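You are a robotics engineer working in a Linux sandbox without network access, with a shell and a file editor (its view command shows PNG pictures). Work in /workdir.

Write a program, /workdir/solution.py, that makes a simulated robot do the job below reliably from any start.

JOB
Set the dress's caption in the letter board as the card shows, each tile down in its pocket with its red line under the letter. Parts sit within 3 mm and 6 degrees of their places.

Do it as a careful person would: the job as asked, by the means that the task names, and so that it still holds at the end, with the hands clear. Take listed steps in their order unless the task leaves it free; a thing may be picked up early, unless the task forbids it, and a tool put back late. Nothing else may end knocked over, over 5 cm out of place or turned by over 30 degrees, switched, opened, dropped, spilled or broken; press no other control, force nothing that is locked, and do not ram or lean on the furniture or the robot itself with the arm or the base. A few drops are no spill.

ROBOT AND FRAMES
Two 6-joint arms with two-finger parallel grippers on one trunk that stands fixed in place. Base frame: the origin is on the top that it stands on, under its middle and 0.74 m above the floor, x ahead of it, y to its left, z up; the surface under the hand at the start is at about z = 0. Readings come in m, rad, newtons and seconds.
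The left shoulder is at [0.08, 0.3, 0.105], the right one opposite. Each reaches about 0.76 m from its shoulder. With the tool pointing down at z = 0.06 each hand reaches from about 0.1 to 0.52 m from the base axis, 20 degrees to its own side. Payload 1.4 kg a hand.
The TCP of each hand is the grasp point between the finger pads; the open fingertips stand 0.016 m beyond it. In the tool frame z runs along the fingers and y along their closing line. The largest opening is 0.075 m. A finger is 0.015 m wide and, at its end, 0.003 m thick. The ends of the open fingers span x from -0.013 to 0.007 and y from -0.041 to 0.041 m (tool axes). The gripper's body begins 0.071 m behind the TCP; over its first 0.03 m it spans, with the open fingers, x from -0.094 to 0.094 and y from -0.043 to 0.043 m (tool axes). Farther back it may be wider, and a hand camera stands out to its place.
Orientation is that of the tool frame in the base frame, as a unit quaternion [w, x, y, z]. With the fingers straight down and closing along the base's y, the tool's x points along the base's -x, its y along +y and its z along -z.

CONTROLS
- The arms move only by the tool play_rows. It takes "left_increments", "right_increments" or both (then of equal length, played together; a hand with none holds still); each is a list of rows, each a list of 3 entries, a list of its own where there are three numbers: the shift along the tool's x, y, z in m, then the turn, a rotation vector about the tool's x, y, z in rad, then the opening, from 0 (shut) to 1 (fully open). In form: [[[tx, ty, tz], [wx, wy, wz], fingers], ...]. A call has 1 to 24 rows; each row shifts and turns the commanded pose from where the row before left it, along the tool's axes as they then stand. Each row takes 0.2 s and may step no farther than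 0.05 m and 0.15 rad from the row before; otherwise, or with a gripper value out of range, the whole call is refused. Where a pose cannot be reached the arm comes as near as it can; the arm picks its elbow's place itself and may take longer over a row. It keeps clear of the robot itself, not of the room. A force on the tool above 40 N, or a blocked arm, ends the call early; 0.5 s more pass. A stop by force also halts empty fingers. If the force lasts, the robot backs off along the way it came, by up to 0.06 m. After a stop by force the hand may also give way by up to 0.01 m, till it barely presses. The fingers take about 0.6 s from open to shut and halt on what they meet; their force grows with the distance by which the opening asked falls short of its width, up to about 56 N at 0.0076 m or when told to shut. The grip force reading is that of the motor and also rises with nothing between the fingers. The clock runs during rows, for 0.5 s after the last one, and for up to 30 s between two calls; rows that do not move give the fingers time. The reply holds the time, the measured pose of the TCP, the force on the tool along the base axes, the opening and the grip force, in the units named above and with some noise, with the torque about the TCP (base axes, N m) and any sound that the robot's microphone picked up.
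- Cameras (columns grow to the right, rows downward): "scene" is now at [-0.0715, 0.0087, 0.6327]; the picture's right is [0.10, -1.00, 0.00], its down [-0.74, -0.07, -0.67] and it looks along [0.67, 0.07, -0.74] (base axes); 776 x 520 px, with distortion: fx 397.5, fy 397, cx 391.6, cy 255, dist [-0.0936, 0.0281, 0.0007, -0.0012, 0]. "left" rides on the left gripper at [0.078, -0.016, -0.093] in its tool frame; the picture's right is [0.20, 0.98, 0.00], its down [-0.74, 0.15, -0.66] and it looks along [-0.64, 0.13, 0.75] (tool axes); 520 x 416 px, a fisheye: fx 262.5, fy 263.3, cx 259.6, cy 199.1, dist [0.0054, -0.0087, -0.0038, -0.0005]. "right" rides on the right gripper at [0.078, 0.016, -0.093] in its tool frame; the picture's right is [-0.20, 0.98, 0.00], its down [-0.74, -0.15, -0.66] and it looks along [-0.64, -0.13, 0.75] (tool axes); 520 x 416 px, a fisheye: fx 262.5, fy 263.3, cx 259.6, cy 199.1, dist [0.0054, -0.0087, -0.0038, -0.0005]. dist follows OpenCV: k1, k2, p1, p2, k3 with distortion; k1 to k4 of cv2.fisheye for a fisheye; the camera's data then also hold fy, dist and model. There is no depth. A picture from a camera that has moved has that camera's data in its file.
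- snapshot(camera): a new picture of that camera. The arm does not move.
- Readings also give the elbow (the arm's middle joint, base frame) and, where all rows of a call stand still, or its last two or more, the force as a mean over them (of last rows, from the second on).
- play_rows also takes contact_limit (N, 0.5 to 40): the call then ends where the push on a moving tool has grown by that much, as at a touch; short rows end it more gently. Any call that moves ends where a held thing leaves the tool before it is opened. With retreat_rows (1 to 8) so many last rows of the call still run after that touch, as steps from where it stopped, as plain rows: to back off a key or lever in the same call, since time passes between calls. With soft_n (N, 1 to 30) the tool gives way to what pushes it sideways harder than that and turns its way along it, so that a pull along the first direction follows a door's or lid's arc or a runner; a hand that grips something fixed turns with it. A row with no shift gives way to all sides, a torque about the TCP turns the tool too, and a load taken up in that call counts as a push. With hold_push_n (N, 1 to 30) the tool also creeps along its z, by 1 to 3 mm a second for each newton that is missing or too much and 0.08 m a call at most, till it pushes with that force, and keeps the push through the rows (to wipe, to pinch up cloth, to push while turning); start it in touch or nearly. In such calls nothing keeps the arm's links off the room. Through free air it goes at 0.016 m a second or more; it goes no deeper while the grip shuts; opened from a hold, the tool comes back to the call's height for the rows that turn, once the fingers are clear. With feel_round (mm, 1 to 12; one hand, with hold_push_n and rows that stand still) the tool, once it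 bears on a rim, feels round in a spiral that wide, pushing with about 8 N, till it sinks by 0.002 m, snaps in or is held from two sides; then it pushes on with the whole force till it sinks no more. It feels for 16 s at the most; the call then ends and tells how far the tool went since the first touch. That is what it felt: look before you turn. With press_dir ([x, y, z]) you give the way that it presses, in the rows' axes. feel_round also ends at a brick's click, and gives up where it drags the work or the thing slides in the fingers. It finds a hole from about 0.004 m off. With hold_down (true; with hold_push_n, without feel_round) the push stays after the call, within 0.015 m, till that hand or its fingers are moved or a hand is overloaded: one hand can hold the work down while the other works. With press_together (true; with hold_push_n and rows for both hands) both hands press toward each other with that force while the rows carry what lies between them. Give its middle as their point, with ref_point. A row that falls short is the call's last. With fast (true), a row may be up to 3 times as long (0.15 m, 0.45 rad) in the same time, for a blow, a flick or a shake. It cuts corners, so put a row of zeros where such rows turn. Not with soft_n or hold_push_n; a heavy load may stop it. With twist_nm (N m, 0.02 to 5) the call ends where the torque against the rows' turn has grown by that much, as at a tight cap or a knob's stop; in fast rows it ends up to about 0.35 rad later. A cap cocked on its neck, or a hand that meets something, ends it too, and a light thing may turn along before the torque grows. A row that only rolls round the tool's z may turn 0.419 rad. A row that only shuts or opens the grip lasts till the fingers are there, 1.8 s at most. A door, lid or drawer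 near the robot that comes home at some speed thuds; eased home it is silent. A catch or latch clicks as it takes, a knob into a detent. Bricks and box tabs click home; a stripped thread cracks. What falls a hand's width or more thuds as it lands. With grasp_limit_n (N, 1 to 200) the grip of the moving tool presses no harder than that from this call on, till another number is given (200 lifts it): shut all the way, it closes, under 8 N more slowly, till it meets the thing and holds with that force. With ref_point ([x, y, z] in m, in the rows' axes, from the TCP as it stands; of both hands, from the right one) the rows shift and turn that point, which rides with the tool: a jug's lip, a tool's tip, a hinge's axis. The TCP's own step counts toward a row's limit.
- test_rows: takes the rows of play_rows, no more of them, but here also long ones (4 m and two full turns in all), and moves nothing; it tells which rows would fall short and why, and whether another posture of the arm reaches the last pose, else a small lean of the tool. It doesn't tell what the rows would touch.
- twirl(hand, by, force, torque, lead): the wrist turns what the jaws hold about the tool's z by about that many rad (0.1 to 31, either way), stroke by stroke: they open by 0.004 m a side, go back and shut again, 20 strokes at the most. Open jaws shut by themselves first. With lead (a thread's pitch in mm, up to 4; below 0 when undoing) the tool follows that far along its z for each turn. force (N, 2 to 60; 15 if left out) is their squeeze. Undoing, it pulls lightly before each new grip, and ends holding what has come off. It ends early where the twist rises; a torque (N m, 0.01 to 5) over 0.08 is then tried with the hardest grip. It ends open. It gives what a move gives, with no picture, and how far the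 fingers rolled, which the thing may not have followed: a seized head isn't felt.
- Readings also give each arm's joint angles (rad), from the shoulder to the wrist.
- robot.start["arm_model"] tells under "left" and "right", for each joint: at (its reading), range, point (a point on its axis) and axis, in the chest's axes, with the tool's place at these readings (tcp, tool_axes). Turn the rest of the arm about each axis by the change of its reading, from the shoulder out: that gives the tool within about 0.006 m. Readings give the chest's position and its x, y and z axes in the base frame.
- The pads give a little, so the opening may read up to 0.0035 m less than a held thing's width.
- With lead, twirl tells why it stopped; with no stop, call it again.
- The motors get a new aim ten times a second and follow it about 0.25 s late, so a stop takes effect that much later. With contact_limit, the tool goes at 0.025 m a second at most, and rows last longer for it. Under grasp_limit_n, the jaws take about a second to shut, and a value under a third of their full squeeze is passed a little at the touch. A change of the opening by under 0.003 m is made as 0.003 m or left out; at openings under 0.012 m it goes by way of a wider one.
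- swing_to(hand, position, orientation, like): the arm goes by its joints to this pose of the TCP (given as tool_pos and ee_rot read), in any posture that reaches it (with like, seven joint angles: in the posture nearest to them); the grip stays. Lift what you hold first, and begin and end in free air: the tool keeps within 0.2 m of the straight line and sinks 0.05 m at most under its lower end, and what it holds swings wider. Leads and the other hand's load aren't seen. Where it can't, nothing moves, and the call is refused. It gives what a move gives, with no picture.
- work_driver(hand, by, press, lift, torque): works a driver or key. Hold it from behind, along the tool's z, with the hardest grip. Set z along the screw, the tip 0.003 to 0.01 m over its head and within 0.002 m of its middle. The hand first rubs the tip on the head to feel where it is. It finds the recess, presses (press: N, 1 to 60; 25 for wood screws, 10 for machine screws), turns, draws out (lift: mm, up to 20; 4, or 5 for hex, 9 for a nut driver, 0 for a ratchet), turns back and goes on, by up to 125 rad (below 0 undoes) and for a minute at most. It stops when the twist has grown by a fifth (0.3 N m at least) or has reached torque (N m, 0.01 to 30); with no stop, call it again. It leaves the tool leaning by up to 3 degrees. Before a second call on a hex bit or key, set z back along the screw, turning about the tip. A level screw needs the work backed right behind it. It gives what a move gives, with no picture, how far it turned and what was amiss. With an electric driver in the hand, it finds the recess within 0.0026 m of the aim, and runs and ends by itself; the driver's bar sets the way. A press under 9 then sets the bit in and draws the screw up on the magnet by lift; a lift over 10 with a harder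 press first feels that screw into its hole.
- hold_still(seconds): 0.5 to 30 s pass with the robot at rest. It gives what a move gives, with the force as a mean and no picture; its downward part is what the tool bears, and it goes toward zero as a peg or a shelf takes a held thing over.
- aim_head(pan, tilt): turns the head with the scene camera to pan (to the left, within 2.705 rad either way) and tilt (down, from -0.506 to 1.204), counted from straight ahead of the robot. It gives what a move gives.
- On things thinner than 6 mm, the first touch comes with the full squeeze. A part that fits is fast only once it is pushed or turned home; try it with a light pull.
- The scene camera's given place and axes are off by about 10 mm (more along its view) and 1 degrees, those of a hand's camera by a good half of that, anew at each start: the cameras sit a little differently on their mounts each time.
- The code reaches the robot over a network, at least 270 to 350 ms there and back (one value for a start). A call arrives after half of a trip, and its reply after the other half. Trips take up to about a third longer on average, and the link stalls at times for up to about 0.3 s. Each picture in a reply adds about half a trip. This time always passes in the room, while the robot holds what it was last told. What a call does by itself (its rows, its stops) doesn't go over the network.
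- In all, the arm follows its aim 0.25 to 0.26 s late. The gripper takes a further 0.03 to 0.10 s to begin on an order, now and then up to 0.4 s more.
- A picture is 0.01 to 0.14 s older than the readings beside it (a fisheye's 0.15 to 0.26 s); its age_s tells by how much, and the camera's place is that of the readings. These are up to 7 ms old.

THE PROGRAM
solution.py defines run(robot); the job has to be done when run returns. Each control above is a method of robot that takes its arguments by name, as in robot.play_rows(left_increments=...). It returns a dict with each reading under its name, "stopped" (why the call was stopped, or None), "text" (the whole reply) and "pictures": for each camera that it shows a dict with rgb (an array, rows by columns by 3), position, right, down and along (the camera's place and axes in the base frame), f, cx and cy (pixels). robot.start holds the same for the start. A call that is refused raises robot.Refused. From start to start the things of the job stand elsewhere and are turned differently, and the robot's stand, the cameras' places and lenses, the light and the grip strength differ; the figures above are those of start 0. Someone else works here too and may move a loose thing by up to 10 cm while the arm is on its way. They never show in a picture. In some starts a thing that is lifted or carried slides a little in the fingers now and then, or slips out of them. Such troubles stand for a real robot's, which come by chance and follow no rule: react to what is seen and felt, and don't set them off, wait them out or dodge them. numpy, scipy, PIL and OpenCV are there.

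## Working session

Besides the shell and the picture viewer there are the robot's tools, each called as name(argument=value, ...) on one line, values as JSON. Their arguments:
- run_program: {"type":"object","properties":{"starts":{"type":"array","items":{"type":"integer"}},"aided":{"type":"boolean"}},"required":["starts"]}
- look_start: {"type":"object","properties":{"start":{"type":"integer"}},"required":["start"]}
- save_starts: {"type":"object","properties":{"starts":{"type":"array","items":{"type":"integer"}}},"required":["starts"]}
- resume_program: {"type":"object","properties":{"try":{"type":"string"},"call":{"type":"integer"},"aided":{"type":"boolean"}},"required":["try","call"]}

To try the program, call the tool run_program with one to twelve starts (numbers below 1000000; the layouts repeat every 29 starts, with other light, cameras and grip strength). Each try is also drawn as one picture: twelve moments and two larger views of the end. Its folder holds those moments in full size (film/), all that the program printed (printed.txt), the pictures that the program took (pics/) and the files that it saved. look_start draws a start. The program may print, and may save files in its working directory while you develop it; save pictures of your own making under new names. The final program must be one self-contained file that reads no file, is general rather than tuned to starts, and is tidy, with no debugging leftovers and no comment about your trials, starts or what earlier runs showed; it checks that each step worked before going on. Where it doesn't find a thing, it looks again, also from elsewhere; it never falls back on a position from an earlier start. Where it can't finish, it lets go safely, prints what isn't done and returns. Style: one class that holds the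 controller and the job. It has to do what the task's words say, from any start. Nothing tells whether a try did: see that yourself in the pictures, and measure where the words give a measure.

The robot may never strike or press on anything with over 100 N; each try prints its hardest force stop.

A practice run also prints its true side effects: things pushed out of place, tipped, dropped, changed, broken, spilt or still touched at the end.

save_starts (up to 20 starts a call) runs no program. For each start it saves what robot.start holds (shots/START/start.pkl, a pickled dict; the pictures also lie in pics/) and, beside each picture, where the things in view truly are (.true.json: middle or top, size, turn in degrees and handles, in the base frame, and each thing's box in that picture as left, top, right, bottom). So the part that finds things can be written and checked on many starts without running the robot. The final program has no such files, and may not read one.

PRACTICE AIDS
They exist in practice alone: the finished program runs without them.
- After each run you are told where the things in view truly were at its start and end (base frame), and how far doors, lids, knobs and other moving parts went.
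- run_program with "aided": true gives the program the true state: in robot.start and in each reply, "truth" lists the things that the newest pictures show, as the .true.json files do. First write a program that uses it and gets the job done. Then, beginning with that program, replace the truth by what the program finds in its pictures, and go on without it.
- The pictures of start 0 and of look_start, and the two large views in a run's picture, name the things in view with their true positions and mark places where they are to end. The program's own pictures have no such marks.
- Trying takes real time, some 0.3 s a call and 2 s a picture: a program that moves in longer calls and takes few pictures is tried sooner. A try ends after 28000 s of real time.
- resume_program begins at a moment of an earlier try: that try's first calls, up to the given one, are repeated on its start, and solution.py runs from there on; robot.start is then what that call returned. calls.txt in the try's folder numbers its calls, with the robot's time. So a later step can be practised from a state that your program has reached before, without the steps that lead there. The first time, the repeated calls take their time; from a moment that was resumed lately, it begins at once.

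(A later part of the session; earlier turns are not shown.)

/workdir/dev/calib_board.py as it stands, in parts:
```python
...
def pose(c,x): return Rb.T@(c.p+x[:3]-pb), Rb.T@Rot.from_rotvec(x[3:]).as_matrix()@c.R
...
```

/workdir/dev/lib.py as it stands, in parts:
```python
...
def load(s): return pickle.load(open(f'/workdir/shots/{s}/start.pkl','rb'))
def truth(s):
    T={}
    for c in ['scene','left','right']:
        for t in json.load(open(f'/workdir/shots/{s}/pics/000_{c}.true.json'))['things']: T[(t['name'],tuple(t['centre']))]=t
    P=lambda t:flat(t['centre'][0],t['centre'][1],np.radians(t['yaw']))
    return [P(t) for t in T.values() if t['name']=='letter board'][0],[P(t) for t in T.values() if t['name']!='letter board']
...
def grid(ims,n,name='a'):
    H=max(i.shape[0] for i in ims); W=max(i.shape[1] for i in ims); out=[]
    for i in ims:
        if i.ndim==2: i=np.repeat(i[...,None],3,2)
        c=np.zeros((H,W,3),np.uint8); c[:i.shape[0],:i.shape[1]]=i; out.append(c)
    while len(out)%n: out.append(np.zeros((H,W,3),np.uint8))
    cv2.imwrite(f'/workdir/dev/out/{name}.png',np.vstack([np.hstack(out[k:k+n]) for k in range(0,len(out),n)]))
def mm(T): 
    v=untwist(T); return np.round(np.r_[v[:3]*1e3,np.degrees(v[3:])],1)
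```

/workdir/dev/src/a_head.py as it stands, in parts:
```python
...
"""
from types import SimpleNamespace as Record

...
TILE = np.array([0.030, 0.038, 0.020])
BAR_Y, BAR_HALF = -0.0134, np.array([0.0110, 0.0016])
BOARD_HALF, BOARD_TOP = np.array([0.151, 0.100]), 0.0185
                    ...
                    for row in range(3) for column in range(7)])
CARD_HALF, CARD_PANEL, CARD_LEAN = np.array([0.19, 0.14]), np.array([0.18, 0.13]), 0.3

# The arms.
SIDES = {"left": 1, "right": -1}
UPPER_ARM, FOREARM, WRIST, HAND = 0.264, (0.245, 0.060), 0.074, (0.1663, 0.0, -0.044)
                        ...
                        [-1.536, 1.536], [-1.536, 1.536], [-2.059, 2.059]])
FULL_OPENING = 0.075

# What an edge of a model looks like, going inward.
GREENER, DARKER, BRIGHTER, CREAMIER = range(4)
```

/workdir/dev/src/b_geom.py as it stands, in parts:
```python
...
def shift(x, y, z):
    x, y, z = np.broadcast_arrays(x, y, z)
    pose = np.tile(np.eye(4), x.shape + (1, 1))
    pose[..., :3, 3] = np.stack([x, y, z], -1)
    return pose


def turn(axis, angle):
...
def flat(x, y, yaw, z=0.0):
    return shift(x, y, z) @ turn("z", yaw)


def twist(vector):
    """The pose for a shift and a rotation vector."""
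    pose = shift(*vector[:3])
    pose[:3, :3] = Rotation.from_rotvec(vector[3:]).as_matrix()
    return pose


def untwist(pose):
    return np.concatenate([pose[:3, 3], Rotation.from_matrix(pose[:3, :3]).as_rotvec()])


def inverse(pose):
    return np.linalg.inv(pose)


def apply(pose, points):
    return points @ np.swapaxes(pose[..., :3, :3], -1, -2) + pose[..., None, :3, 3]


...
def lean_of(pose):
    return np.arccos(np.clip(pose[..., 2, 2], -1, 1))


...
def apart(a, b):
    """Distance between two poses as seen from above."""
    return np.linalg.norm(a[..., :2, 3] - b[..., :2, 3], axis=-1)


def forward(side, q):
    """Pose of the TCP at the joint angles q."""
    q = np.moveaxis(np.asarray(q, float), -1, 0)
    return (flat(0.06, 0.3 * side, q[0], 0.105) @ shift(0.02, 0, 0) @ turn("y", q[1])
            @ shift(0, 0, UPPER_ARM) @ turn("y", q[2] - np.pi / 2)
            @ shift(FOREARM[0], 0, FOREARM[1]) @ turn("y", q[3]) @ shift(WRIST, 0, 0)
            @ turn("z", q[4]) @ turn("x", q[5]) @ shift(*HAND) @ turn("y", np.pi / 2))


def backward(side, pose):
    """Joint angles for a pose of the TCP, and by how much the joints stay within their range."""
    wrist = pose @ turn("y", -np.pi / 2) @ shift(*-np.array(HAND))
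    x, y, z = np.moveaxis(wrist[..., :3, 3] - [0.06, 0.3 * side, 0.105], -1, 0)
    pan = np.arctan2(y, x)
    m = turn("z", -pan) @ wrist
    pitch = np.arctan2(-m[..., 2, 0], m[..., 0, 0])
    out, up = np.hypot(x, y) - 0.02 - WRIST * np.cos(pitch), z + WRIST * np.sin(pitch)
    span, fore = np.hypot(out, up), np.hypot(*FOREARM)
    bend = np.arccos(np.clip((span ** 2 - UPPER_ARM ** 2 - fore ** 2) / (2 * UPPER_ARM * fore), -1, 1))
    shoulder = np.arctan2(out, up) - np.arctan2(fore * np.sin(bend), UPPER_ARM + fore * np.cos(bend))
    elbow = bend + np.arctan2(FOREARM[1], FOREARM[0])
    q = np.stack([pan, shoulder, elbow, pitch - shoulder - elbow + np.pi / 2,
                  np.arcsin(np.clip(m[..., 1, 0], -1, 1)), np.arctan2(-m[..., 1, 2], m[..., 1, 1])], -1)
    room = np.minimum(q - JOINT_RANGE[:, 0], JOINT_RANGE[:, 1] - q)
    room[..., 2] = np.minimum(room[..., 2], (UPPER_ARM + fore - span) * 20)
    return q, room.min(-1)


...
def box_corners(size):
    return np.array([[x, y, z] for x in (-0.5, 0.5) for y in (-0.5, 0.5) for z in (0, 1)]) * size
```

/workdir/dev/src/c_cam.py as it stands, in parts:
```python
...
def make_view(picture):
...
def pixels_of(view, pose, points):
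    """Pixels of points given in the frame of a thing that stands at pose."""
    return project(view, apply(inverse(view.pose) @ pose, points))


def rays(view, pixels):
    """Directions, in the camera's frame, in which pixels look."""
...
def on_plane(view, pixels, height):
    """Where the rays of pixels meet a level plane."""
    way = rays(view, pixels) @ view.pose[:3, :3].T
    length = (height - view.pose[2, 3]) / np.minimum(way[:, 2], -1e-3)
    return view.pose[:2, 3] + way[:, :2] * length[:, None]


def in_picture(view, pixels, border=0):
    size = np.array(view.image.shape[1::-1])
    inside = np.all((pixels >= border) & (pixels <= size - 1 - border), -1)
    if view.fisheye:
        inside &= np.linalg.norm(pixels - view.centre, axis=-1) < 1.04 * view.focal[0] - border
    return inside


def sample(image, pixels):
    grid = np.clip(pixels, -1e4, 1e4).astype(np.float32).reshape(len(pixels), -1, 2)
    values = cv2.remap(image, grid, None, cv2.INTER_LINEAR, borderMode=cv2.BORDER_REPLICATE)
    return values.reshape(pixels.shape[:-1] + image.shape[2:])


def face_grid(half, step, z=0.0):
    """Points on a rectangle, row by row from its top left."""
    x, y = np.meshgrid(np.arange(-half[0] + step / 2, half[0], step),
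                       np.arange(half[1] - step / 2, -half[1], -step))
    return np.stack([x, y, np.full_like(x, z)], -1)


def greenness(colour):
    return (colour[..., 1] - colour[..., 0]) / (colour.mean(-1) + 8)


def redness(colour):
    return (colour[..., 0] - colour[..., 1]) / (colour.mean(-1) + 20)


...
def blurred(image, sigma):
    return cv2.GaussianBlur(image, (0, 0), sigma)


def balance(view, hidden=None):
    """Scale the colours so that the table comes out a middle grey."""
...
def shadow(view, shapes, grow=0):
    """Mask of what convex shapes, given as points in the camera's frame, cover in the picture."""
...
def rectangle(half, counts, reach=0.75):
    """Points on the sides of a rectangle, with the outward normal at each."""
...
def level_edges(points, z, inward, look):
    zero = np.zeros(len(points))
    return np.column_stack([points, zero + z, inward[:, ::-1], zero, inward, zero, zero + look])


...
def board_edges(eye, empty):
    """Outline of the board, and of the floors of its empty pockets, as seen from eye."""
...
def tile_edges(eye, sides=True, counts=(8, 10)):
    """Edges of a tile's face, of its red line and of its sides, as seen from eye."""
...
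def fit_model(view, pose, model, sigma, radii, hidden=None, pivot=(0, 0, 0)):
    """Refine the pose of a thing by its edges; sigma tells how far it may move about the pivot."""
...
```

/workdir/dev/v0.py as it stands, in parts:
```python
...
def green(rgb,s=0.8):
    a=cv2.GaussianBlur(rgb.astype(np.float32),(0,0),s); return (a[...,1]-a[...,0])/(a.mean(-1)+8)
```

View /workdir/dev/out/a.png

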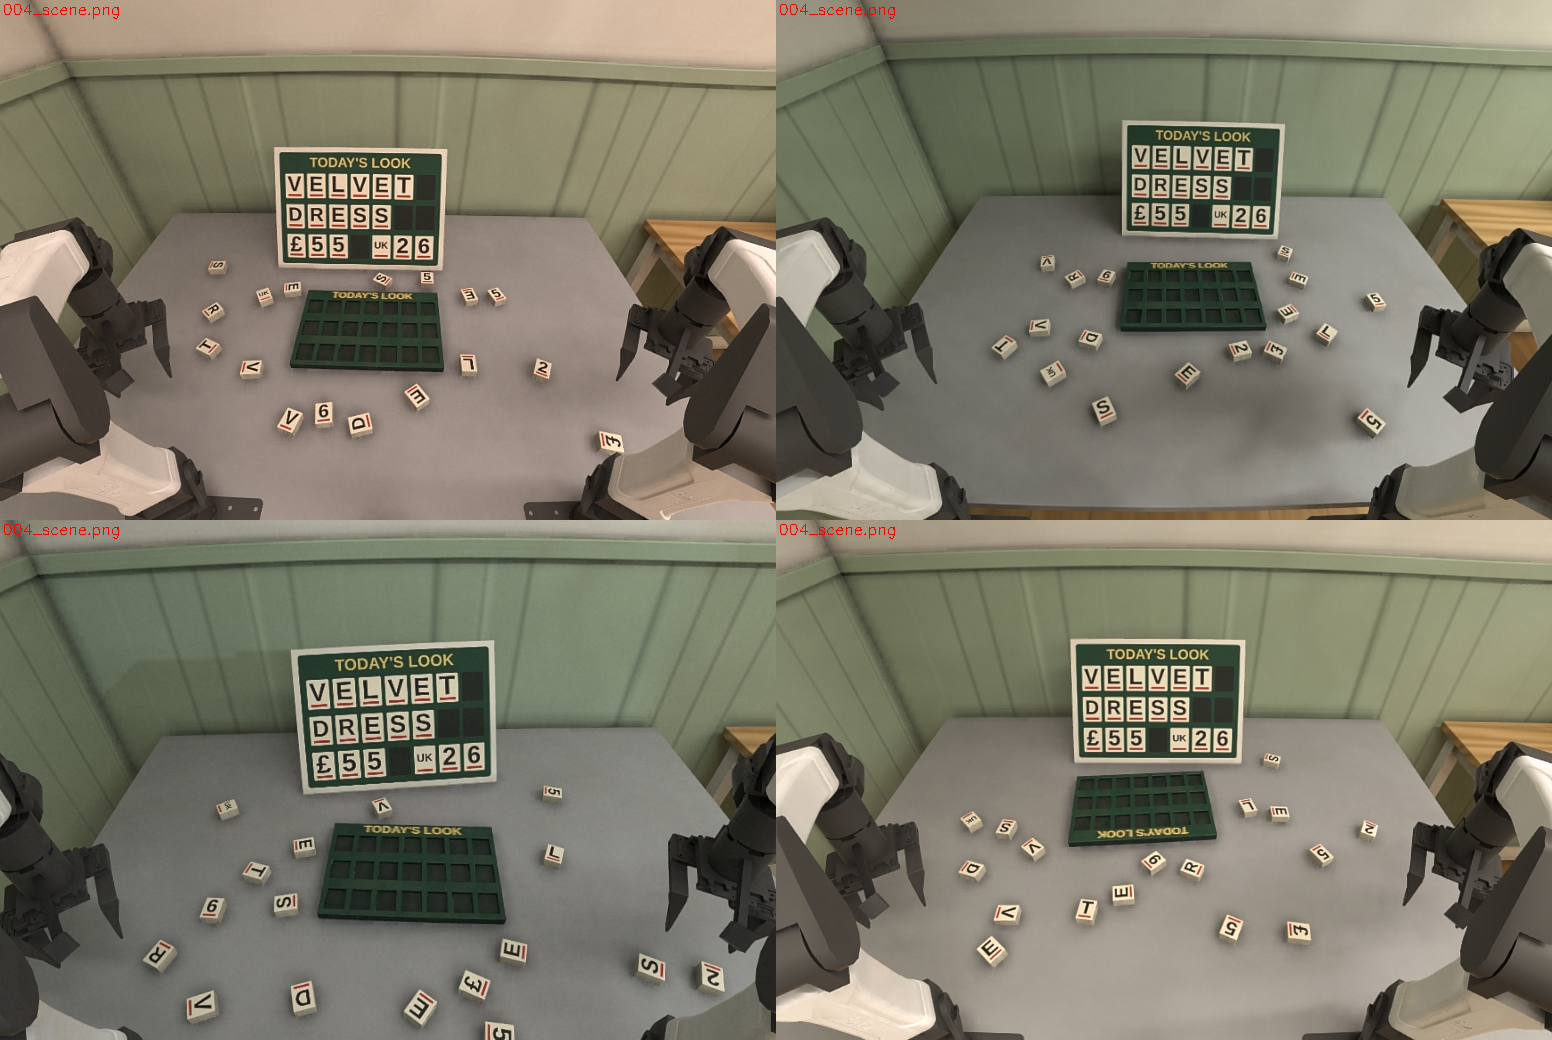

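```bash
cd /workdir/dev; cat >> src/c_cam.py <<'E'


def search_model(view, pose, model, sigma, tries, hidden=None, pivot=(0, 0, 0), enough=0.8):
    """Fit a model from several guesses about pose and keep the best fit."""
    steps = np.random.default_rng(0).normal(0, sigma, (tries, 6))
    steps[0] = 0
    best = None
    for step in steps:
        guess = pose @ shift(*pivot) @ twist(step) @ inverse(shift(*pivot))
        fit = fit_model(view, guess, model, sigma, (12, 12, 8, 5, 3, 2), hidden, pivot)
        if best is None or fit.count > best.count:
            best = fit
        if best.share > enough:
            break
    return best


def finger_edges(width):
    """Outline of the two fingers as the hand's camera sees them, in the tool frame."""
    edges = []
    for mirror in ([1, 1, 1], [1, -1, 1]):
        corners = (FINGER_OUTLINE + [0, width / 2, 0]) * mirror
        middle = np.array([-0.005, width / 2 + 0.004, -0.03]) * mirror
        for a, b, count in zip(corners, corners[1:], (8, 10, 1, 3, 14)):
            for point in np.linspace(a, b, count + 2)[1:-1]:
                edges.append([*point, *(b - a), *(middle - point), DARKER])
    edges = np.array(edges)
    edges[:, 3:9] *= 30
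    return edges


def hand_shapes(width):
    """Convex shapes that cover the fingers and the palm, in the tool frame."""
    finger = np.array([[x, width / 2 + y, z] for z, back, front, thick in
                       [(0.016, -0.007, 0.007, 0.003), (-0.06, -0.065, 0.015, 0.022)]
                       for x in (back, front) for y in (0, thick)])
    return [finger, finger * [1, -1, 1], box_corners([0.11, 0.14, -0.035]) + [-0.039, 0, -0.058]]
E
python - <<'E'
s=open('src/a_head.py').read()
s=s.replace("FULL_OPENING = 0.075\n","""FULL_OPENING = 0.075
FINGER_OUTLINE = np.array([[0.0139, 0.0155, -0.0486], [0.0098, 0.0057, -0.0142], [0.0071, 0.0026, 0.016],
                           [0.0071, 0.0, 0.016], [-0.0062, 0.0, 0.016], [-0.0429, 0.0, -0.0376]])
""")
open('src/a_head.py','w').write(s)
E
cat > a1.py <<'E'
from lib import *
def tool(d,h):
    T=shift(*d[h+'_tool_pos']); T[:3,:3]=Rotation.from_quat(d[h+'_ee_rot'],scalar_first=True).as_matrix(); return T
D={}
for s in (1,5,10,8,14):
    log=pickle.load(open(f'/workdir/runs/010_start{s}/log.pkl','rb'))
    Bs=[]
    for l in log:
        for t in l[2].get('truth',[]):
            if t['name']=='letter board': Bs.append((*t['centre'][:2],t['yaw']))
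    Bs=list(dict.fromkeys(Bs)); print(s,Bs)
    for h in SIDES:
        L=[l for l in log if l[0]==h]; Ms=[]; rec=[]
        for l in L[:20]:
            v=make_view(l[3]['pictures'][h]); balance(v); M=inverse(tool(l[2],h))@v.told; v.pose=M
            f=search_model(v,np.eye(4),lambda e:finger_edges(.075),[.004]*3+[.004]*3,12 ,pivot=M[:3,3])
            Ms.append((f.share,inverse(f.pose)@M,M))
        best=sorted(Ms,key=lambda m:-m[0])[:8]; mount=best[0][1]
        tips=np.array([apply(inverse(m[1]),np.array([[0,0,.016]]))[0] for m in best])
        print(h,'mount',mm(inverse(best[0][2])@mount),'share',np.round([m[0] for m in best[::3]],2),'tip sd',tips.std(0)*1e3,'told sd',np.std([untwist(m[2]) for m in Ms],0)*1e3)
        for l in L:
            v=make_view(l[3]['pictures'][h]); hid=shadow(v,[apply(inverse(mount),p) for p in hand_shapes(.075)],5); balance(v,hid); fits=[]
            T=tool(l[2],h); v.pose=T@mount
            for b in Bs:
                B=flat(b[0],b[1],np.radians(b[2]))
                f=search_model(v,B,lambda e:board_edges(e,np.arange(21)),[.01]*3+[.04]*3,10,hid,(inverse(B)@v.pose)[:3,3],.7); fits.append((f.count,f,B))
            _,f,B=max(fits,key=lambda a:a[0]); C=B@inverse(f.pose)@v.pose
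            rec.append(Record(cmd=l[1],read=T,cam=C,share=f.share,count=f.count,mount=mount,board=B,pic=l[3]['pictures'][h],told=v.told))
        D[s,h]=rec
        print('  share',np.round([r.share for r in rec],1),[r.count for r in rec][::3])
pickle.dump(D,open('out/D.pkl','wb'))
E
time python a1.py
```

```text
1 [(0.426, 0.054, -91.0)]
left mount [ 0.4  3.2  4.7 -0.1 -0.  -0.1] share [0.92 0.88 0.88] tip sd [0.0296 0.0855 0.0623] told sd [0.4528 0.3363 0.2551 0.8908 1.2731 0.9297]
  share [0.9 1.  0.8 0.  0.9 1.  0.8 0.9 0.7 0.8 0.8 0.8 0.8 0.9 0.8 0.8 0.7 0.8 0.8 0.5] [np.int64(291), 0, np.int64(226), np.int64(227), np.int64(286), np.int64(155), np.int64(287)]
right mount [-4.6  1.6 -5.4 -0.   0.1  0.1] share [0.99 0.97 0.94] tip sd [0.0313 0.0425 0.0744] told sd [0.1946 0.3378 0.1497 1.1458 1.4352 0.8953]
  share [0.9 0.  0.9 0.  0.9 0.8 0.9 0.8 0.9 0.7 0.9 0.8 0.8 0.8 0.9 0.  0.  0.9 0.7 0.9] [np.int64(302), 0, np.int64(308), np.int64(364), np.int64(477), 0, np.int64(349)]
5 [(0.536, -0.051, -90.0)]
left mount [ -0.8   3.6 -13.1   0.1  -0.2  -0.3] share [0.9  0.86 0.83] tip sd [0.039  0.0435 0.1082] told sd [0.6957 0.5112 0.1888 0.9122 0.7432 0.6803]
  share [0.8 0.  0.8 0.  0.8 0.8 0.8 0.8 0.7 0.3 0.3 0.  0.7 0.6 0.5 0.7 0.6 0.  0.8 0. ] [np.int64(210), 0, np.int64(447), np.int64(57), np.int64(267), np.int64(235), np.int64(278)]
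right mount [-3.5 -8.2  2.2  0.1  0.1  0.2] share [0.88 0.86 0.83] tip sd [0.0398 0.2019 0.2207] told sd [0.2864 0.2496 0.1859 0.6961 0.9439 0.7138]
  share [0.8 0.5 0.6 0.8 0.9 0.7 0.8 0.7 0.7 0.7 0.8 0.6 0.  0.8 0.7 0.6 0.7 0.7 0.7 0.8] [np.int64(164), np.int64(405), np.int64(339), np.int64(395), 0, np.int64(210), np.int64(106)]
10 [(0.424, -0.031, -94.0), (0.425, -0.037, -94.0), (0.434, -0.099, -93.0)]
left mount [ 1.7 -0.4 -6.1  0.  -0.1 -0.2] share [0.97 0.93 0.93] tip sd [0.0237 0.0314 0.0867] told sd [0.447  0.8304 0.2136 0.9849 1.1889 0.9658]
  share [0.9 1.  0.  1.  0.8 0.9 0.  0.  0.  0.8 0.8 0.  0.2 0.9 0.7 0.6 1.  0.7 0.5 0.2] [np.int64(297), np.int64(238), 0, np.int64(384), np.int64(37), np.int64(339), np.int64(254)]
right mount [-0.5  1.5 10.9  0.1  0.1  0.2] share [0.86 0.83 0.81] tip sd [0.0407 0.103  0.0885] told sd [0.3662 0.3406 0.2038 0.7029 1.1606 0.9446]
  share [0.9 0.8 0.4 0.8 0.8 0.9 0.9 0.9 0.8 0.8 0.8 0.8 0.8 0.8 0.8 0.  0.8 0.9 0.7 0.8] [np.int64(179), np.int64(172), np.int64(68), np.int64(162), np.int64(428), 0, np.int64(307)]
8 [(0.548, 0.051, 94.0)]
left mount [ 1.8 -0.7  1.9  0.1 -0.1 -0.3] share [0.92 0.89 0.89] tip sd [0.0317 0.0947 0.0766] told sd [0.4379 0.7204 0.2622 0.7762 1.0684 0.8925]
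  share [1.  1.  0.9 1.  0.9 0.9 0.8 0.8 0.8 0.  0.8 0.9 0.3 0.8 0.7 0.9 0.  0.6 0.8 0.8] [np.int64(290), np.int64(205), np.int64(269), 0, np.int64(159), np.int64(137), np.int64(204)]
right mount [0.  3.8 4.7 0.2 0.4 0.3] share [0.82 0.81 0.75] tip sd [0.0751 0.2306 0.3253] told sd [0.2834 0.4254 0.2112 1.0872 1.1749 0.8151]
  share [0.9 0.6 0.5 0.8 0.8 0.9 0.9 0.6 0.8 0.  0.8 0.  0.7 0.8 0.7 0.7 0.8 0.  0.8 0.8] [np.int64(296), np.int64(52), np.int64(452), 0, np.int64(330), np.int64(269), np.int64(237)]
14 [(0.481, -0.016, -89.0), (0.503, 0.078, -89.0)]
left mount [ 1.9 -4.6  2.4  0.1 -0.1 -0.2] share [0.94 0.92 0.89] tip sd [0.0264 0.0494 0.0584] told sd [0.4648 0.852  0.2717 1.2377 1.1946 1.042 ]
  share [0.9 0.9 0.1 0.7 0.7 0.7 0.  0.9 0.6 0.1 0.8 0.4 0.8 0.4 0.7 0.3 0.7 0.6 0.4 0.9] [np.int64(189), np.int64(357), 0, np.int64(10), np.int64(248), np.int64(145), np.int64(153)]
right mount [2.  2.6 4.4 0.3 0.4 0.3] share [0.86 0.85 0.82] tip sd [0.0274 0.0667 0.101 ] told sd [0.3783 0.3168 0.1641 1.0934 1.2866 0.7149]
  share [0.9 0.9 0.  1.  0.  0.9 0.8 0.8 0.  0.8 0.8 0.8 0.8 0.8 0.  0.8 0.8 0.8 0.  0.9] [np.int64(315), np.int64(14), np.int64(114), np.int64(277), np.int64(145), np.int64(264), 0]
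real	1m39.154s
user	1m37.369s
sys	0m0.299s
```

```bash
cd /workdir/dev; python - <<'E'
s=open('src/b_geom.py').read()
a=s.index('def forward(side, q):'); b=s.index('def backward(')
s=s[:a]+'''def links(side, q):
    """Frames of the six joints and of the TCP at the joint angles q."""
    q = np.moveaxis(np.asarray(q, float), -1, 0)
    steps = [flat(0.06, 0.3 * side, q[0], 0.105), shift(0.02, 0, 0) @ turn("y", q[1]),
             shift(0, 0, UPPER_ARM) @ turn("y", q[2] - np.pi / 2),
             shift(FOREARM[0], 0, FOREARM[1]) @ turn("y", q[3]), shift(WRIST, 0, 0) @ turn("z", q[4]),
             turn("x", q[5]), shift(*HAND) @ turn("y", np.pi / 2)]
    return list(accumulate(steps, np.matmul))


def forward(side, q):
    return links(side, q)[-1]


def weight_torques(side, q):
    """Rough torques that the arm's own weight puts on its joints."""
    frames = links(side, q)
    places = [frame[..., :3, 3] for frame in frames]
    masses = [(1, 1.2, (places[1] + places[2]) / 2), (2, 0.9, (places[2] + places[3]) / 2),
              (3, 0.4, places[4]), (5, 0.8, apply(frames[5], np.array([[0.07, 0, -0.015]]))[..., 0, :])]
    return np.stack([sum(-9.81 * mass * np.cross(frames[joint][..., :3, axis], place - places[joint])[..., 2]
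                         for link, mass, place in masses if link >= joint)
                     for joint, axis in enumerate((2, 1, 1, 1, 2, 0))], -1)


'''+s[b:]
open('src/b_geom.py','w').write(s)
s=open('src/a_head.py').read()
s=s.replace("from types import","from itertools import accumulate\nfrom types import")
open('src/a_head.py','w').write(s)
E
cat > a2.py <<'E'
from lib import *
from scipy.optimize import least_squares
D=pickle.load(open('out/D.pkl','rb'))
for (s,h),rec in D.items():
    sd=SIDES[h]
    R=[r for r in rec if r.count>140 and r.share>.65]
    B0=R[-1].board; R=[r for r in R if np.allclose(r.board,B0)]
    q=backward(sd,np.array([r.read for r in R]))[0]; tau=weight_torques(sd,q)
    true=np.array([r.cam@inverse(r.mount) for r in R])
    raw=np.array([np.r_[t[:3,3]-r.read[:3,3],untwist(t@inverse(r.read))[3:]] for t,r in zip(true,R)])
    sig=np.r_[[.04]*6,[.001,.003,.004,.02,.02,.02],[.002]*3,[.008]*3,[.001]*3]
    def pred(x): return shift(*x[12:15])@forward(sd,q+x[:6]+x[6:12]*tau)@twist(np.r_[x[18:21],x[15:18]])
    def err(x): return np.array([np.r_[t[:3,3]-p[:3,3],untwist(t@inverse(p))[3:]] for t,p in zip(true,pred(x))])
    o=least_squares(lambda x:np.r_[(err(x)/[.001,.001,.001,.004,.004,.004]).ravel(),x/sig],np.zeros(21),x_scale=sig,loss='soft_l1'); x=o.x
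    k=np.array([1e3]*3+[57.3]*3); f=lambda a:np.array2string(a,precision=1,floatmode='fixed')
    print(s,h,len(R),'raw mean',f(raw.mean(0)*k),'sd',f(raw.std(0)*k),'res',f(err(x).std(0)*k))
    print('    off',f(x[:6]*57.3),'flex',f(x[6:12]*1e3),'base',f(x[12:15]*1e3),'tool',f(x[15:18]*57.3),f(x[18:]*1e3))
    qa=backward(sd,np.array([r.read for r in rec]))[0]; qc=backward(sd,np.array([r.cmd for r in rec]))[0]; ta=weight_torques(sd,qa)
    c=[np.polyfit(ta[:,j]+1e-6*np.arange(len(ta)),(qa-qc)[:,j],1) for j in range(6)]
    e=np.array([r.read[:3,3]-r.cmd[:3,3] for r in rec])
    print('    sag mm',f(e.mean(0)*1e3),f(e.std(0)*1e3),'dq mrad',f((qa-qc).mean(0)*1e3),'sd',f((qa-qc).std(0)*1e3),'slope',f(np.array(c)[1:4,0]*1e3))
print(tau.min(0),tau.max(0))
E
python a2.py
```

```text
1 left 15 raw mean [ 0.8  1.2 -0.8  1.9 -1.4 -2.1] sd [1.5 1.0 1.7 0.7 0.7 0.4] res [1.3 0.7 1.5 0.3 0.2 0.3]
    off [-0.5 -0.5 -1.1  0.1  1.7  2.0] flex [-0.0  1.4  4.2 11.4  4.0 -0.0] base [ 0.2 -1.6 -0.3] tool [-0.3 -0.5  0.1] [-0.1 -0.6  0.3]
    sag mm [ 0.1 -0.2 -0.0] [0.6 0.8 1.7] dq mrad [-0.7  0.8 -1.6  0.6  0.5 -0.9] sd [1.8 4.6 2.8 2.5 4.3 2.7] slope [ 0.8  0.8 -1.1]
1 right 13 raw mean [-1.0  5.7 -2.0 -0.5  0.6 -2.0] sd [ 1.7 17.2  1.3  0.6  0.5  0.2] res [ 1.0 17.2  1.2  0.3  0.2  0.2]
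    off [-0.7  0.7 -0.2  0.4 -0.1  1.4] flex [ 0.0 -0.2  0.0  4.5  9.3 -0.0] base [-3.5  0.6  0.8] tool [ 0.1 -0.5  0.0] [-0.6  0.1 -0.4]
    sag mm [0.1 0.2 0.1] [0.8 0.7 1.9] dq mrad [ 0.6  1.4 -2.9  1.6 -0.2  0.5] sd [1.6 4.4 3.6 3.2 3.0 2.1] slope [ 0.5 -0.1  1.2]
5 left 9 raw mean [-2.2 -2.9 -2.3  0.2  2.1  3.0] sd [ 1.5 15.7  2.9  0.9  0.5  0.4] res [ 0.8 16.4  1.7  0.1  0.3  0.2]
    off [ 0.6  0.6 -1.3  2.4 -0.8 -2.6] flex [ 0.0  1.1  0.1  3.5 13.2 -0.0] base [ 0.5  0.7 -0.2] tool [ 0.1 -0.1 -0.1] [-0.5  0.1 -0.6]
    sag mm [-0.3 -0.3 -0.9] [0.7 0.8 1.9] dq mrad [-0.8  3.7 -2.3  2.1 -0.4 -1.7] sd [1.9 3.9 4.6 3.6 2.8 2.6] slope [ 0.4  2.6 -2.9]
5 right 13 raw mean [-5.7  6.7  6.0  1.4 -2.7 -1.8] sd [3.0 2.1 2.2 0.7 0.6 0.3] res [2.3 0.9 1.2 0.2 0.2 0.3]
    off [-0.3  0.1 -1.1 -2.4 -0.6  1.4] flex [-0.0  0.7  0.4  4.7  7.1  0.1] base [-17.2   2.6   1.4] tool [ 0.0 -0.3  0.0] [ 0.7  0.3 -1.3]
    sag mm [-0.1  0.4  0.1] [0.5 1.0 1.7] dq mrad [ 1.0  1.2 -3.0  1.9  0.1 -0.5] sd [2.0 4.8 5.4 5.3 2.8 2.0] slope [ 1.0 -4.2  3.6]
10 left 8 raw mean [-1.2  0.2 -3.8  1.2 -1.4  1.3] sd [1.0 1.1 1.9 0.2 0.3 0.2] res [0.9 0.4 1.8 0.3 0.2 0.2]
    off [-0.2  0.1 -0.3 -0.9  1.9 -1.1] flex [-0.0 -0.1  4.3  9.1  2.7  0.1] base [-3.1 -1.3  0.1] tool [-0.3 -0.2  0.1] [ 0.1 -0.8 -0.1]
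    sag mm [-0.0 -0.1 -1.0] [0.6 0.6 2.2] dq mrad [-0.8  4.7 -3.7  2.8  1.6 -2.8] sd [1.2 6.0 4.1 3.6 4.1 1.9] slope [ 2.2 -0.8  2.1]
10 right 14 raw mean [ 1.7 -2.3 -1.5 -2.7  0.2  5.3] sd [2.2 2.6 1.3 1.0 0.6 0.3] res [0.6 1.0 1.6 0.3 0.3 0.2]
    off [ 0.7 -0.6  1.0  1.2 -1.5 -4.8] flex [-0.0  1.8 -2.8 10.3 22.9  0.1] base [ 5.7  2.5 -0.1] tool [-0.1 -0.2 -0.1] [0.1 0.4 0.1]
    sag mm [0.1 0.3 0.5] [0.7 0.9 1.8] dq mrad [ 0.7  0.8 -3.6  2.1 -0.0  0.1] sd [1.9 5.2 3.4 2.7 3.5 2.5] slope [ 1.8  5.1 -3.5]
8 left 14 raw mean [-0.5  4.4 -1.4  2.9  0.5 -0.9] sd [0.5 1.7 1.9 0.3 0.6 0.2] res [1.1 1.2 0.9 0.2 0.1 0.2]
    off [-0.6  0.2 -0.7  1.6  2.2  0.5] flex [-0.0  0.7  1.6 -3.0  1.5  0.1] base [ 3.3  0.3 -0.1] tool [-0.0 -0.3  0.1] [ 0.1 -0.9 -1.0]
    sag mm [ 0.1 -0.1 -0.8] [0.5 1.0 1.8] dq mrad [-0.3  2.5 -1.4  0.4  0.8 -1.7] sd [1.8 5.2 3.8 3.4 3.8 2.9] slope [1.5 0.5 0.6]
8 right 13 raw mean [-3.6  0.8 -0.6  0.3 -0.9  2.1] sd [ 2.4 10.5  1.6  0.7  0.8  0.3] res [ 1.6 10.7  1.4  0.1  0.2  0.3]
    off [-0.0 -0.2  0.1 -1.5  0.5 -2.3] flex [ 0.0  0.8  1.0 -3.1 10.0  0.1] base [-6.3  0.6  1.0] tool [ 0.3 -0.5 -0.1] [-0.0  0.3 -0.8]
    sag mm [-0.2  0.1 -0.6] [1.1 1.7 2.3] dq mrad [ 0.5  3.8 -4.1  3.1  0.3 -1.2] sd [3.7 6.2 6.0 4.2 3.3 1.9] slope [ 0.4 10.0 -4.2]
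14 left 10 raw mean [  2.7 -10.4  -8.3   3.3   5.2   2.5] sd [ 4.5 15.5  4.5  1.7  0.7  0.2] res [ 1.6 15.7  1.6  0.2  0.3  0.2]
    off [ 1.9  4.8 -2.0  3.3 -0.1 -0.8] flex [ 0.0 -1.2  2.1  0.3 25.0 -0.2] base [  0.3 -33.6  12.5] tool [-0.1  0.5  0.1] [-3.1 -0.7 -1.3]
    sag mm [ 0.5 -0.5 -0.1] [2.5 1.3 2.2] dq mrad [-0.6  1.5 -1.7 -1.5  0.3 -1.7] sd [ 2.1  5.6  3.7 13.6  2.6  3.2] slope [ 0.6 -6.6  3.6]
14 right 9 raw mean [ 1.3 -7.1 -1.0 -2.3  1.2  1.3] sd [1.5 1.1 1.4 0.4 0.5 0.2] res [0.8 0.9 0.6 0.1 0.2 0.2]
    off [-0.0  1.2 -1.3  2.6 -0.8 -1.5] flex [ 0.0  0.2 -0.8  7.2  8.4 -0.0] base [ 3.1 -1.6  1.2] tool [ 0.1 -0.3  0.0] [-0.1 -0.4 -0.4]
    sag mm [ 0.0  0.2 -0.3] [0.6 0.7 2.1] dq mrad [ 0.9  2.6 -3.1  2.2 -0.7 -0.7] sd [1.9 5.8 4.8 4.6 3.3 1.8] slope [ 0.8 -1.7  3.2]
[ 0.      3.8     3.9372 -0.1452 -0.1455 -0.0012] [0.     8.7225 4.6533 0.5827 0.2136 0.0012]
```

```bash
cd /workdir/dev; python - <<'E'
s=open('src/a_head.py').read()
s=s.replace("CARD_HALF, CARD_PANEL, CARD_LEAN = np.array([0.19, 0.14]), np.array([0.18, 0.13]), 0.3\n",
"""
# The card.  Its frame lies in the middle of its green panel, where the board is drawn enlarged.
PANEL_HALF, CARD_BORDER, CARD_STAND = np.array([0.199, 0.1385]), 0.014, 0.12
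CELLS = np.array([[0.0547 * (column - 3), 0.0585 - 0.0763 * row] for row in range(3) for column in range(7)])
CELL_SCALE = np.array([1.58, 1.66])
""")
open('src/a_head.py','w').write(s)
E
cat > src/d_find.py <<'E'


# ---------------------------------------------------------------- finding things

def green_outlines(view):
    """Hulls of the large dark green patches in a picture, for several ideas of green."""
    image = blurred(view.image, 1)
    for least in (0.15, 0.22, 0.3, 0.1):
        mask = ((greenness(image) > least) & (image.mean(-1) < 100)).astype(np.uint8)
        for mask in (mask, cv2.morphologyEx(mask, cv2.MORPH_OPEN, np.ones((3, 3)))):
            contours = cv2.findContours(mask, cv2.RETR_LIST, cv2.CHAIN_APPROX_NONE)[0]
            hulls = sorted(map(cv2.convexHull, contours), key=cv2.contourArea, reverse=True)
            yield from (hull[:, 0] for hull in hulls[:6] if cv2.contourArea(hull) > 1500)


def find_board(view, model, hidden):
    """Fit of the board, wherever it lies in a picture from the head, or None."""
    best = None
    for hull in green_outlines(view):
        centre, size, angle = cv2.minAreaRect(on_plane(view, hull, BOARD_TOP).astype(np.float32))
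        if np.abs(np.sort(size)[::-1] / (2 * BOARD_HALF) - 1).max() > 0.3:
            continue
        for flip in (0, np.pi):
            guess = flat(*centre, np.radians(angle) + flip + np.pi / 2 * (size[0] < size[1]))
            fit = search_model(view, guess, model, [0.008, 0.008, 0.004, 0.01, 0.01, 0.02], 4, hidden)
            if best is None or fit.count > best.count:
                best = fit
        if best.share > 0.75:
            break
    return best if best and best.share > 0.5 and board_agrees(view, best.pose, hidden) else None


def board_agrees(view, pose, hidden):
    """Whether the board ends where pose says; a fit can be off by a whole pocket."""
    eye = (inverse(pose) @ view.pose)[:3, 3]
    points, normals = rectangle(BOARD_HALF, (20, 20), 0.9)
    facing = ((eye[:2] - points) * normals).sum(1) > 0
    inner = pixels_of(view, pose, np.column_stack([points - 0.004 * normals, np.full(80, BOARD_TOP)]))
    outer = pixels_of(view, pose, np.column_stack([points + 0.01 * normals, np.where(facing, 0, BOARD_TOP)]))
    visible = np.linalg.norm(inner - outer, axis=1) > 3
    for pixels in (inner, outer):
        visible &= in_picture(view, pixels, 4) & (sample(hidden, pixels) == 0)
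    wrong = sample(view.image, inner)[:, 0] > 0.7 * sample(view.image, outer)[:, 0]
    wrong, visible = ((flags & visible).reshape(4, 20).sum(1) for flags in (wrong, visible))
    return not np.any((visible >= 6) & (wrong > 0.65 * visible))


def find_card(view):
    """Pose of the card in a picture from the head, or None."""
    points, normals = rectangle(PANEL_HALF, (30, 30), 0.9)
    edges = level_edges(points, 0, -normals, DARKER)
    corners = np.array([[-1, 1, 0], [1, 1, 0], [1, -1, 0], [-1, -1, 0]]) * np.append(PANEL_HALF, 0)
    for hull in green_outlines(view):
        way = rays(view, hull)[:, :2]
        quad = np.array([way[np.argmax(way @ corner)] for corner in [(-1, -1), (1, -1), (1, 1), (-1, 1)]])
        solved, rotation, place = cv2.solvePnP(corners, quad, np.eye(3), None, flags=cv2.SOLVEPNP_IPPE)
        if not solved or not np.isfinite(rotation).all():
            continue
        guess = view.pose @ twist(np.concatenate([place, rotation])[:, 0])
        fit = fit_model(view, guess, lambda eye: edges, [0.02] * 3 + [0.1] * 3, (8, 5, 3, 2))
        foot = apply(fit.pose, corners[2:])[:, 2]
        if fit.share > 0.75 and 0.7 < lean_of(fit.pose) < 1.5 and np.abs(foot).max() < 0.05:
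            return fit.pose
    return None


def read_glyph(view, pose, z=TILE[2], scale=1.0):
    """The ink on a tile's face above its red line, as a picture with a pixel for each millimetre."""
    points = face_grid([0.013, 0.013], 0.0005, z) + [0, 0.003, 0]
    points[..., :2] *= scale
    face = sample(view.image, pixels_of(view, pose, points)).mean(-1)
    face = cv2.resize(face, None, fx=0.5, fy=0.5, interpolation=cv2.INTER_AREA)
    return np.clip(1 - face / np.percentile(face, 85), 0, 1)


def read_card(view, pose):
    """The glyph for each pocket that the card shows filled."""
    glyphs = {}
    for pocket, centre in enumerate(CELLS):
        cell = pose @ shift(*centre, 0)
        face = sample(view.image, pixels_of(view, cell, face_grid([0.02, 0.026], 0.002)))
        if np.percentile(face.mean(-1), 75) > 90:
            glyphs[pocket] = read_glyph(view, cell, 0, CELL_SCALE)
    return glyphs


def likeness(a, b):
    """Correlation of two glyphs at the best of some small shifts and stretches."""
    a = blurred(a, 0.8)
    return max(cv2.matchTemplate(np.pad(blurred(cv2.resize(b, (width, height)), 0.8), 4), a,
                                 cv2.TM_CCOEFF_NORMED).max()
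               for width in (24, 26, 28) for height in (24, 26, 28))


def red_lines(view, hidden):
    """Pixels of each red patch in a picture."""
    red = redness(blurred(view.image, 0.7)) * (hidden == 0)
    labels, _ = ndimage.label(red > 0.16, np.ones((3, 3)))
    for label, window in enumerate(ndimage.find_objects(labels), 1):
        patch = red[window] * (labels[window] == label)
        rows, columns = np.nonzero(patch > 0.5 * patch.max())
        if patch.max() > 0.22 and 5 <= len(rows) < 4000:
            yield np.column_stack([columns + window[1].start, rows + window[0].start])


def fit_tile(view, pose, hidden, sigma=(0.01, 0.01, 0.002, 0.005, 0.005, 0.2), sides=True):
    radii = (6, 4, 3, 2) if np.linalg.norm(pose[:3, 3] - view.pose[:3, 3]) < 0.2 else (3, 2, 2)
    return fit_model(view, pose, lambda eye: tile_edges(eye, sides), sigma, radii, hidden, (0, 0, TILE[2]))


def tile_at_line(view, pixels, height, hidden):
    """Fit of the tile that lies face up at a height and has its red line at these pixels."""
    points = on_plane(view, pixels, height + TILE[2])
    spread, axes = np.linalg.eigh(np.cov(points.T))
    if not 0.5 < np.sqrt(3 * spread[1]) / BAR_HALF[0] < 1.6:
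        return None
    yaw = np.arctan2(axes[1, 1], axes[0, 1])
    guesses = [flat(*points.mean(0), yaw + flip, height) @ shift(0, -BAR_Y, 0) for flip in (0, np.pi)]
    return max((fit_tile(view, guess, hidden) for guess in guesses), key=lambda fit: fit.share)
E
cat > t4.py <<'E'
from lib import *
G={};ims=[]
P=[(s,pickle.load(open(f'/workdir/runs/010_start{s}/log.pkl','rb'))[1][3]['pictures']['scene']) for s in (1,5,10,8,14)]+[(s,load(s)['pictures']['scene']) for s in range(40)]
for k,(s,p) in enumerate(P):
    v=make_view(p); balance(v); hid=np.zeros(v.image.shape[:2],np.uint8); t=time.time()
    f=find_board(v,lambda e:board_edges(e,np.arange(21)),hid); c=find_card(v); B=truth(s)[0]
    g=read_card(v,c) if c is not None else {}
    e=mm(inverse(B)@f.pose) if f else None
    if k<5 or f is None or len(g)!=17 or f.share<.7 or abs(e[:3]).max()>25 or abs(e[3:]).max()>3: print(s,f and round(f.share,2),e,len(g),c is not None and (c[:3,3].round(3),np.degrees(lean_of(c)).round()),round(time.time()-t,1))
    if k<5: G[s]=(g,c); ims+=[cv2.resize((255-255*x).astype(np.uint8),None,fx=3,fy=3) for x in g.values()]
pickle.dump(G,open('out/G.pkl','wb'))
D=pickle.load(open('out/D.pkl','rb')); O=[]
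for (s,h),rec in D.items():
    tl=truth(s)[1]
    for r in rec:
        if not(r.count>140 and r.share>.65 and np.linalg.norm((r.cam@inverse(r.mount))[:3,3]-r.read[:3,3])<.025): continue
        v=make_view(r.pic); v.pose=r.cam
        hid=shadow(v,[apply(inverse(r.mount),p) for p in hand_shapes(.075)]+[apply(inverse(v.pose)@G[s][1],box_corners([.45,.33,0]))],4); balance(v,hid)
        for px in red_lines(v,hid):
            f=tile_at_line(v,px,0,hid)
            if f is None: continue
            d=[apart(f.pose,T) for T in tl]; T=tl[np.argmin(d)]; way=f.pose[:3,3]+[0,0,.02]-v.pose[:3,3]; dist=np.linalg.norm(way)
            f2=fit_tile(v,f.pose,hid,(.01,.01,.01,.002,.002,.2))
            O.append(Record(s=s,h=h,share=f.share,count=f.count,d=min(d),dist=dist,el=-way[2]/dist,err=mm(inverse(T)@f.pose),z=f2.pose[2,3],g=read_glyph(v,f.pose),T=T,pose=f.pose,miss=f2.miss,edges=f2.edges))
pickle.dump(O,open('out/O.pkl','wb'))
for s in G:
    o=sorted([o for o in O if o.s==s and o.share>.7 and o.count>35],key=lambda o:o.dist/o.el); seen=[]
    for x in o:
        if all(apart(x.pose,y.pose)>.02 for y in seen): seen.append(x)
    ims+=[cv2.resize((255-255*x.g).astype(np.uint8),None,fx=3,fy=3) for x in seen[:17]]+[ims[0]*0]*(17-len(seen))
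    for h in SIDES:
        o=[o for o in O if o.s==s and o.h==h and o.share>.7 and o.dist<.22 and o.d<.02]
        print(s,h,len(o),'z mm',np.percentile([x.z*1e3 for x in o],[16,50,84]).round(1),'xy',np.median([x.d*1e3 for x in o]).round(1))
grid(ims,17)
for a,b in [(0,.15),(.15,.2),(.2,.25),(.25,.3),(.3,.35),(.35,.45),(.45,1)]:
    o=[o for o in O if a<o.dist<b and o.d<.02]; ok=[abs(x.err[5])<10 for x in o]
    print(a,len(o),'ok',np.mean(ok).round(2),'share ok',np.percentile([x.share for x,k in zip(o,ok) if k],[5,25,50]).round(2),'bad',np.sort([x.share for x,k in zip(o,ok) if not k])[-3:].round(2),'z',np.percentile([x.z*1e3 for x,k in zip(o,ok) if k],[16,50,84]).round(1))
E
time python t4.py
```

```text
1 0.97 [ 6.9 -2.1 -3.5 -0.6  0.3 -0.3] 17 (array([0.693, 0.079, 0.128]), np.float64(59.0)) 0.2
5 0.9 [  1.7 -10.    1.3  -1.    0.    0.1] 17 (array([ 0.822, -0.091,  0.131]), np.float64(59.0)) 0.3
10 0.93 [  5.8 -19.3   0.3  -1.   -0.6   1.3] 17 (array([ 0.706, -0.012,  0.13 ]), np.float64(59.0)) 0.3
8 0.93 [  5.  -16.6  -7.8   0.4  -0.3   0.1] 17 (array([0.8  , 0.023, 0.125]), np.float64(60.0)) 0.3
14 0.97 [ 7.8  6.8  6.1 -0.3 -0.6 -0.4] 17 (array([ 0.797, -0.086,  0.14 ]), np.float64(60.0)) 0.2
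8 0.92 [  2.2 -12.7 -10.9   0.4  -0.3  -0. ] 0 False 0.7
24 0.95 [  5.7 -10.    1.2  -1.1   0.8  -1. ] 0 False 0.6
25 0.93 [  6.9  -4.3 -13.2  -0.3   0.3   1.3] 0 False 0.7
28 0.94 [12.5  5.2  1.3 -0.4 -0.3 -0.8] 0 False 0.6
32 0.89 [-10.2  -4.8  -0.2   0.    0.5   0.1] 0 False 0.6
38 0.83 [-11.8  26.9  -5.1  -0.2  -0.1   0.5] 17 (array([0.812, 0.042, 0.129]), np.float64(61.0)) 0.3
1 left 12 z mm [-2.2 -1.   0.2] xy 2.1
1 right 10 z mm [-2.6 -1.3  1.7] xy 1.6
5 left 7 z mm [-3.7 -0.4  0.6] xy 2.8
5 right 10 z mm [-0.8 -0.2 -0. ] xy 3.3
10 left 6 z mm [-5.7 -2.4 -1.4] xy 1.9
10 right 10 z mm [-4.5 -3.6 -1.9] xy 1.6
8 left 18 z mm [-2.6 -1.5  0.4] xy 2.7
8 right 11 z mm [-2.6 -1.1 -0.1] xy 3.4
14 left 2 z mm [-0.4 -0.1  0.3] xy 4.1
14 right 8 z mm [-3.  -1.5  1.4] xy 2.9
0 4 ok 1.0 share ok [0.8  0.8  0.81] bad [] z [-3.  -2.9  0.3]
0.15 57 ok 1.0 share ok [0.78 0.84 0.88] bad [] z [-3.6 -1.5  0.4]
0.2 77 ok 1.0 share ok [0.72 0.87 0.9 ] bad [] z [-3.4 -1.6  0.2]
0.25 62 ok 1.0 share ok [0.81 0.87 0.93] bad [] z [-2.6 -1.4  0.5]
0.3 43 ok 1.0 share ok [0.77 0.85 0.91] bad [] z [-2.5 -0.2  1.5]
0.35 45 ok 1.0 share ok [0.71 0.77 0.85] bad [] z [-1.1  0.4  1.7]
0.45 2 ok 1.0 share ok [0.88 0.89 0.91] bad [] z [1.1 1.9 2.7]
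real	0m31.526s
user	0m31.027s
sys	0m0.365s
```

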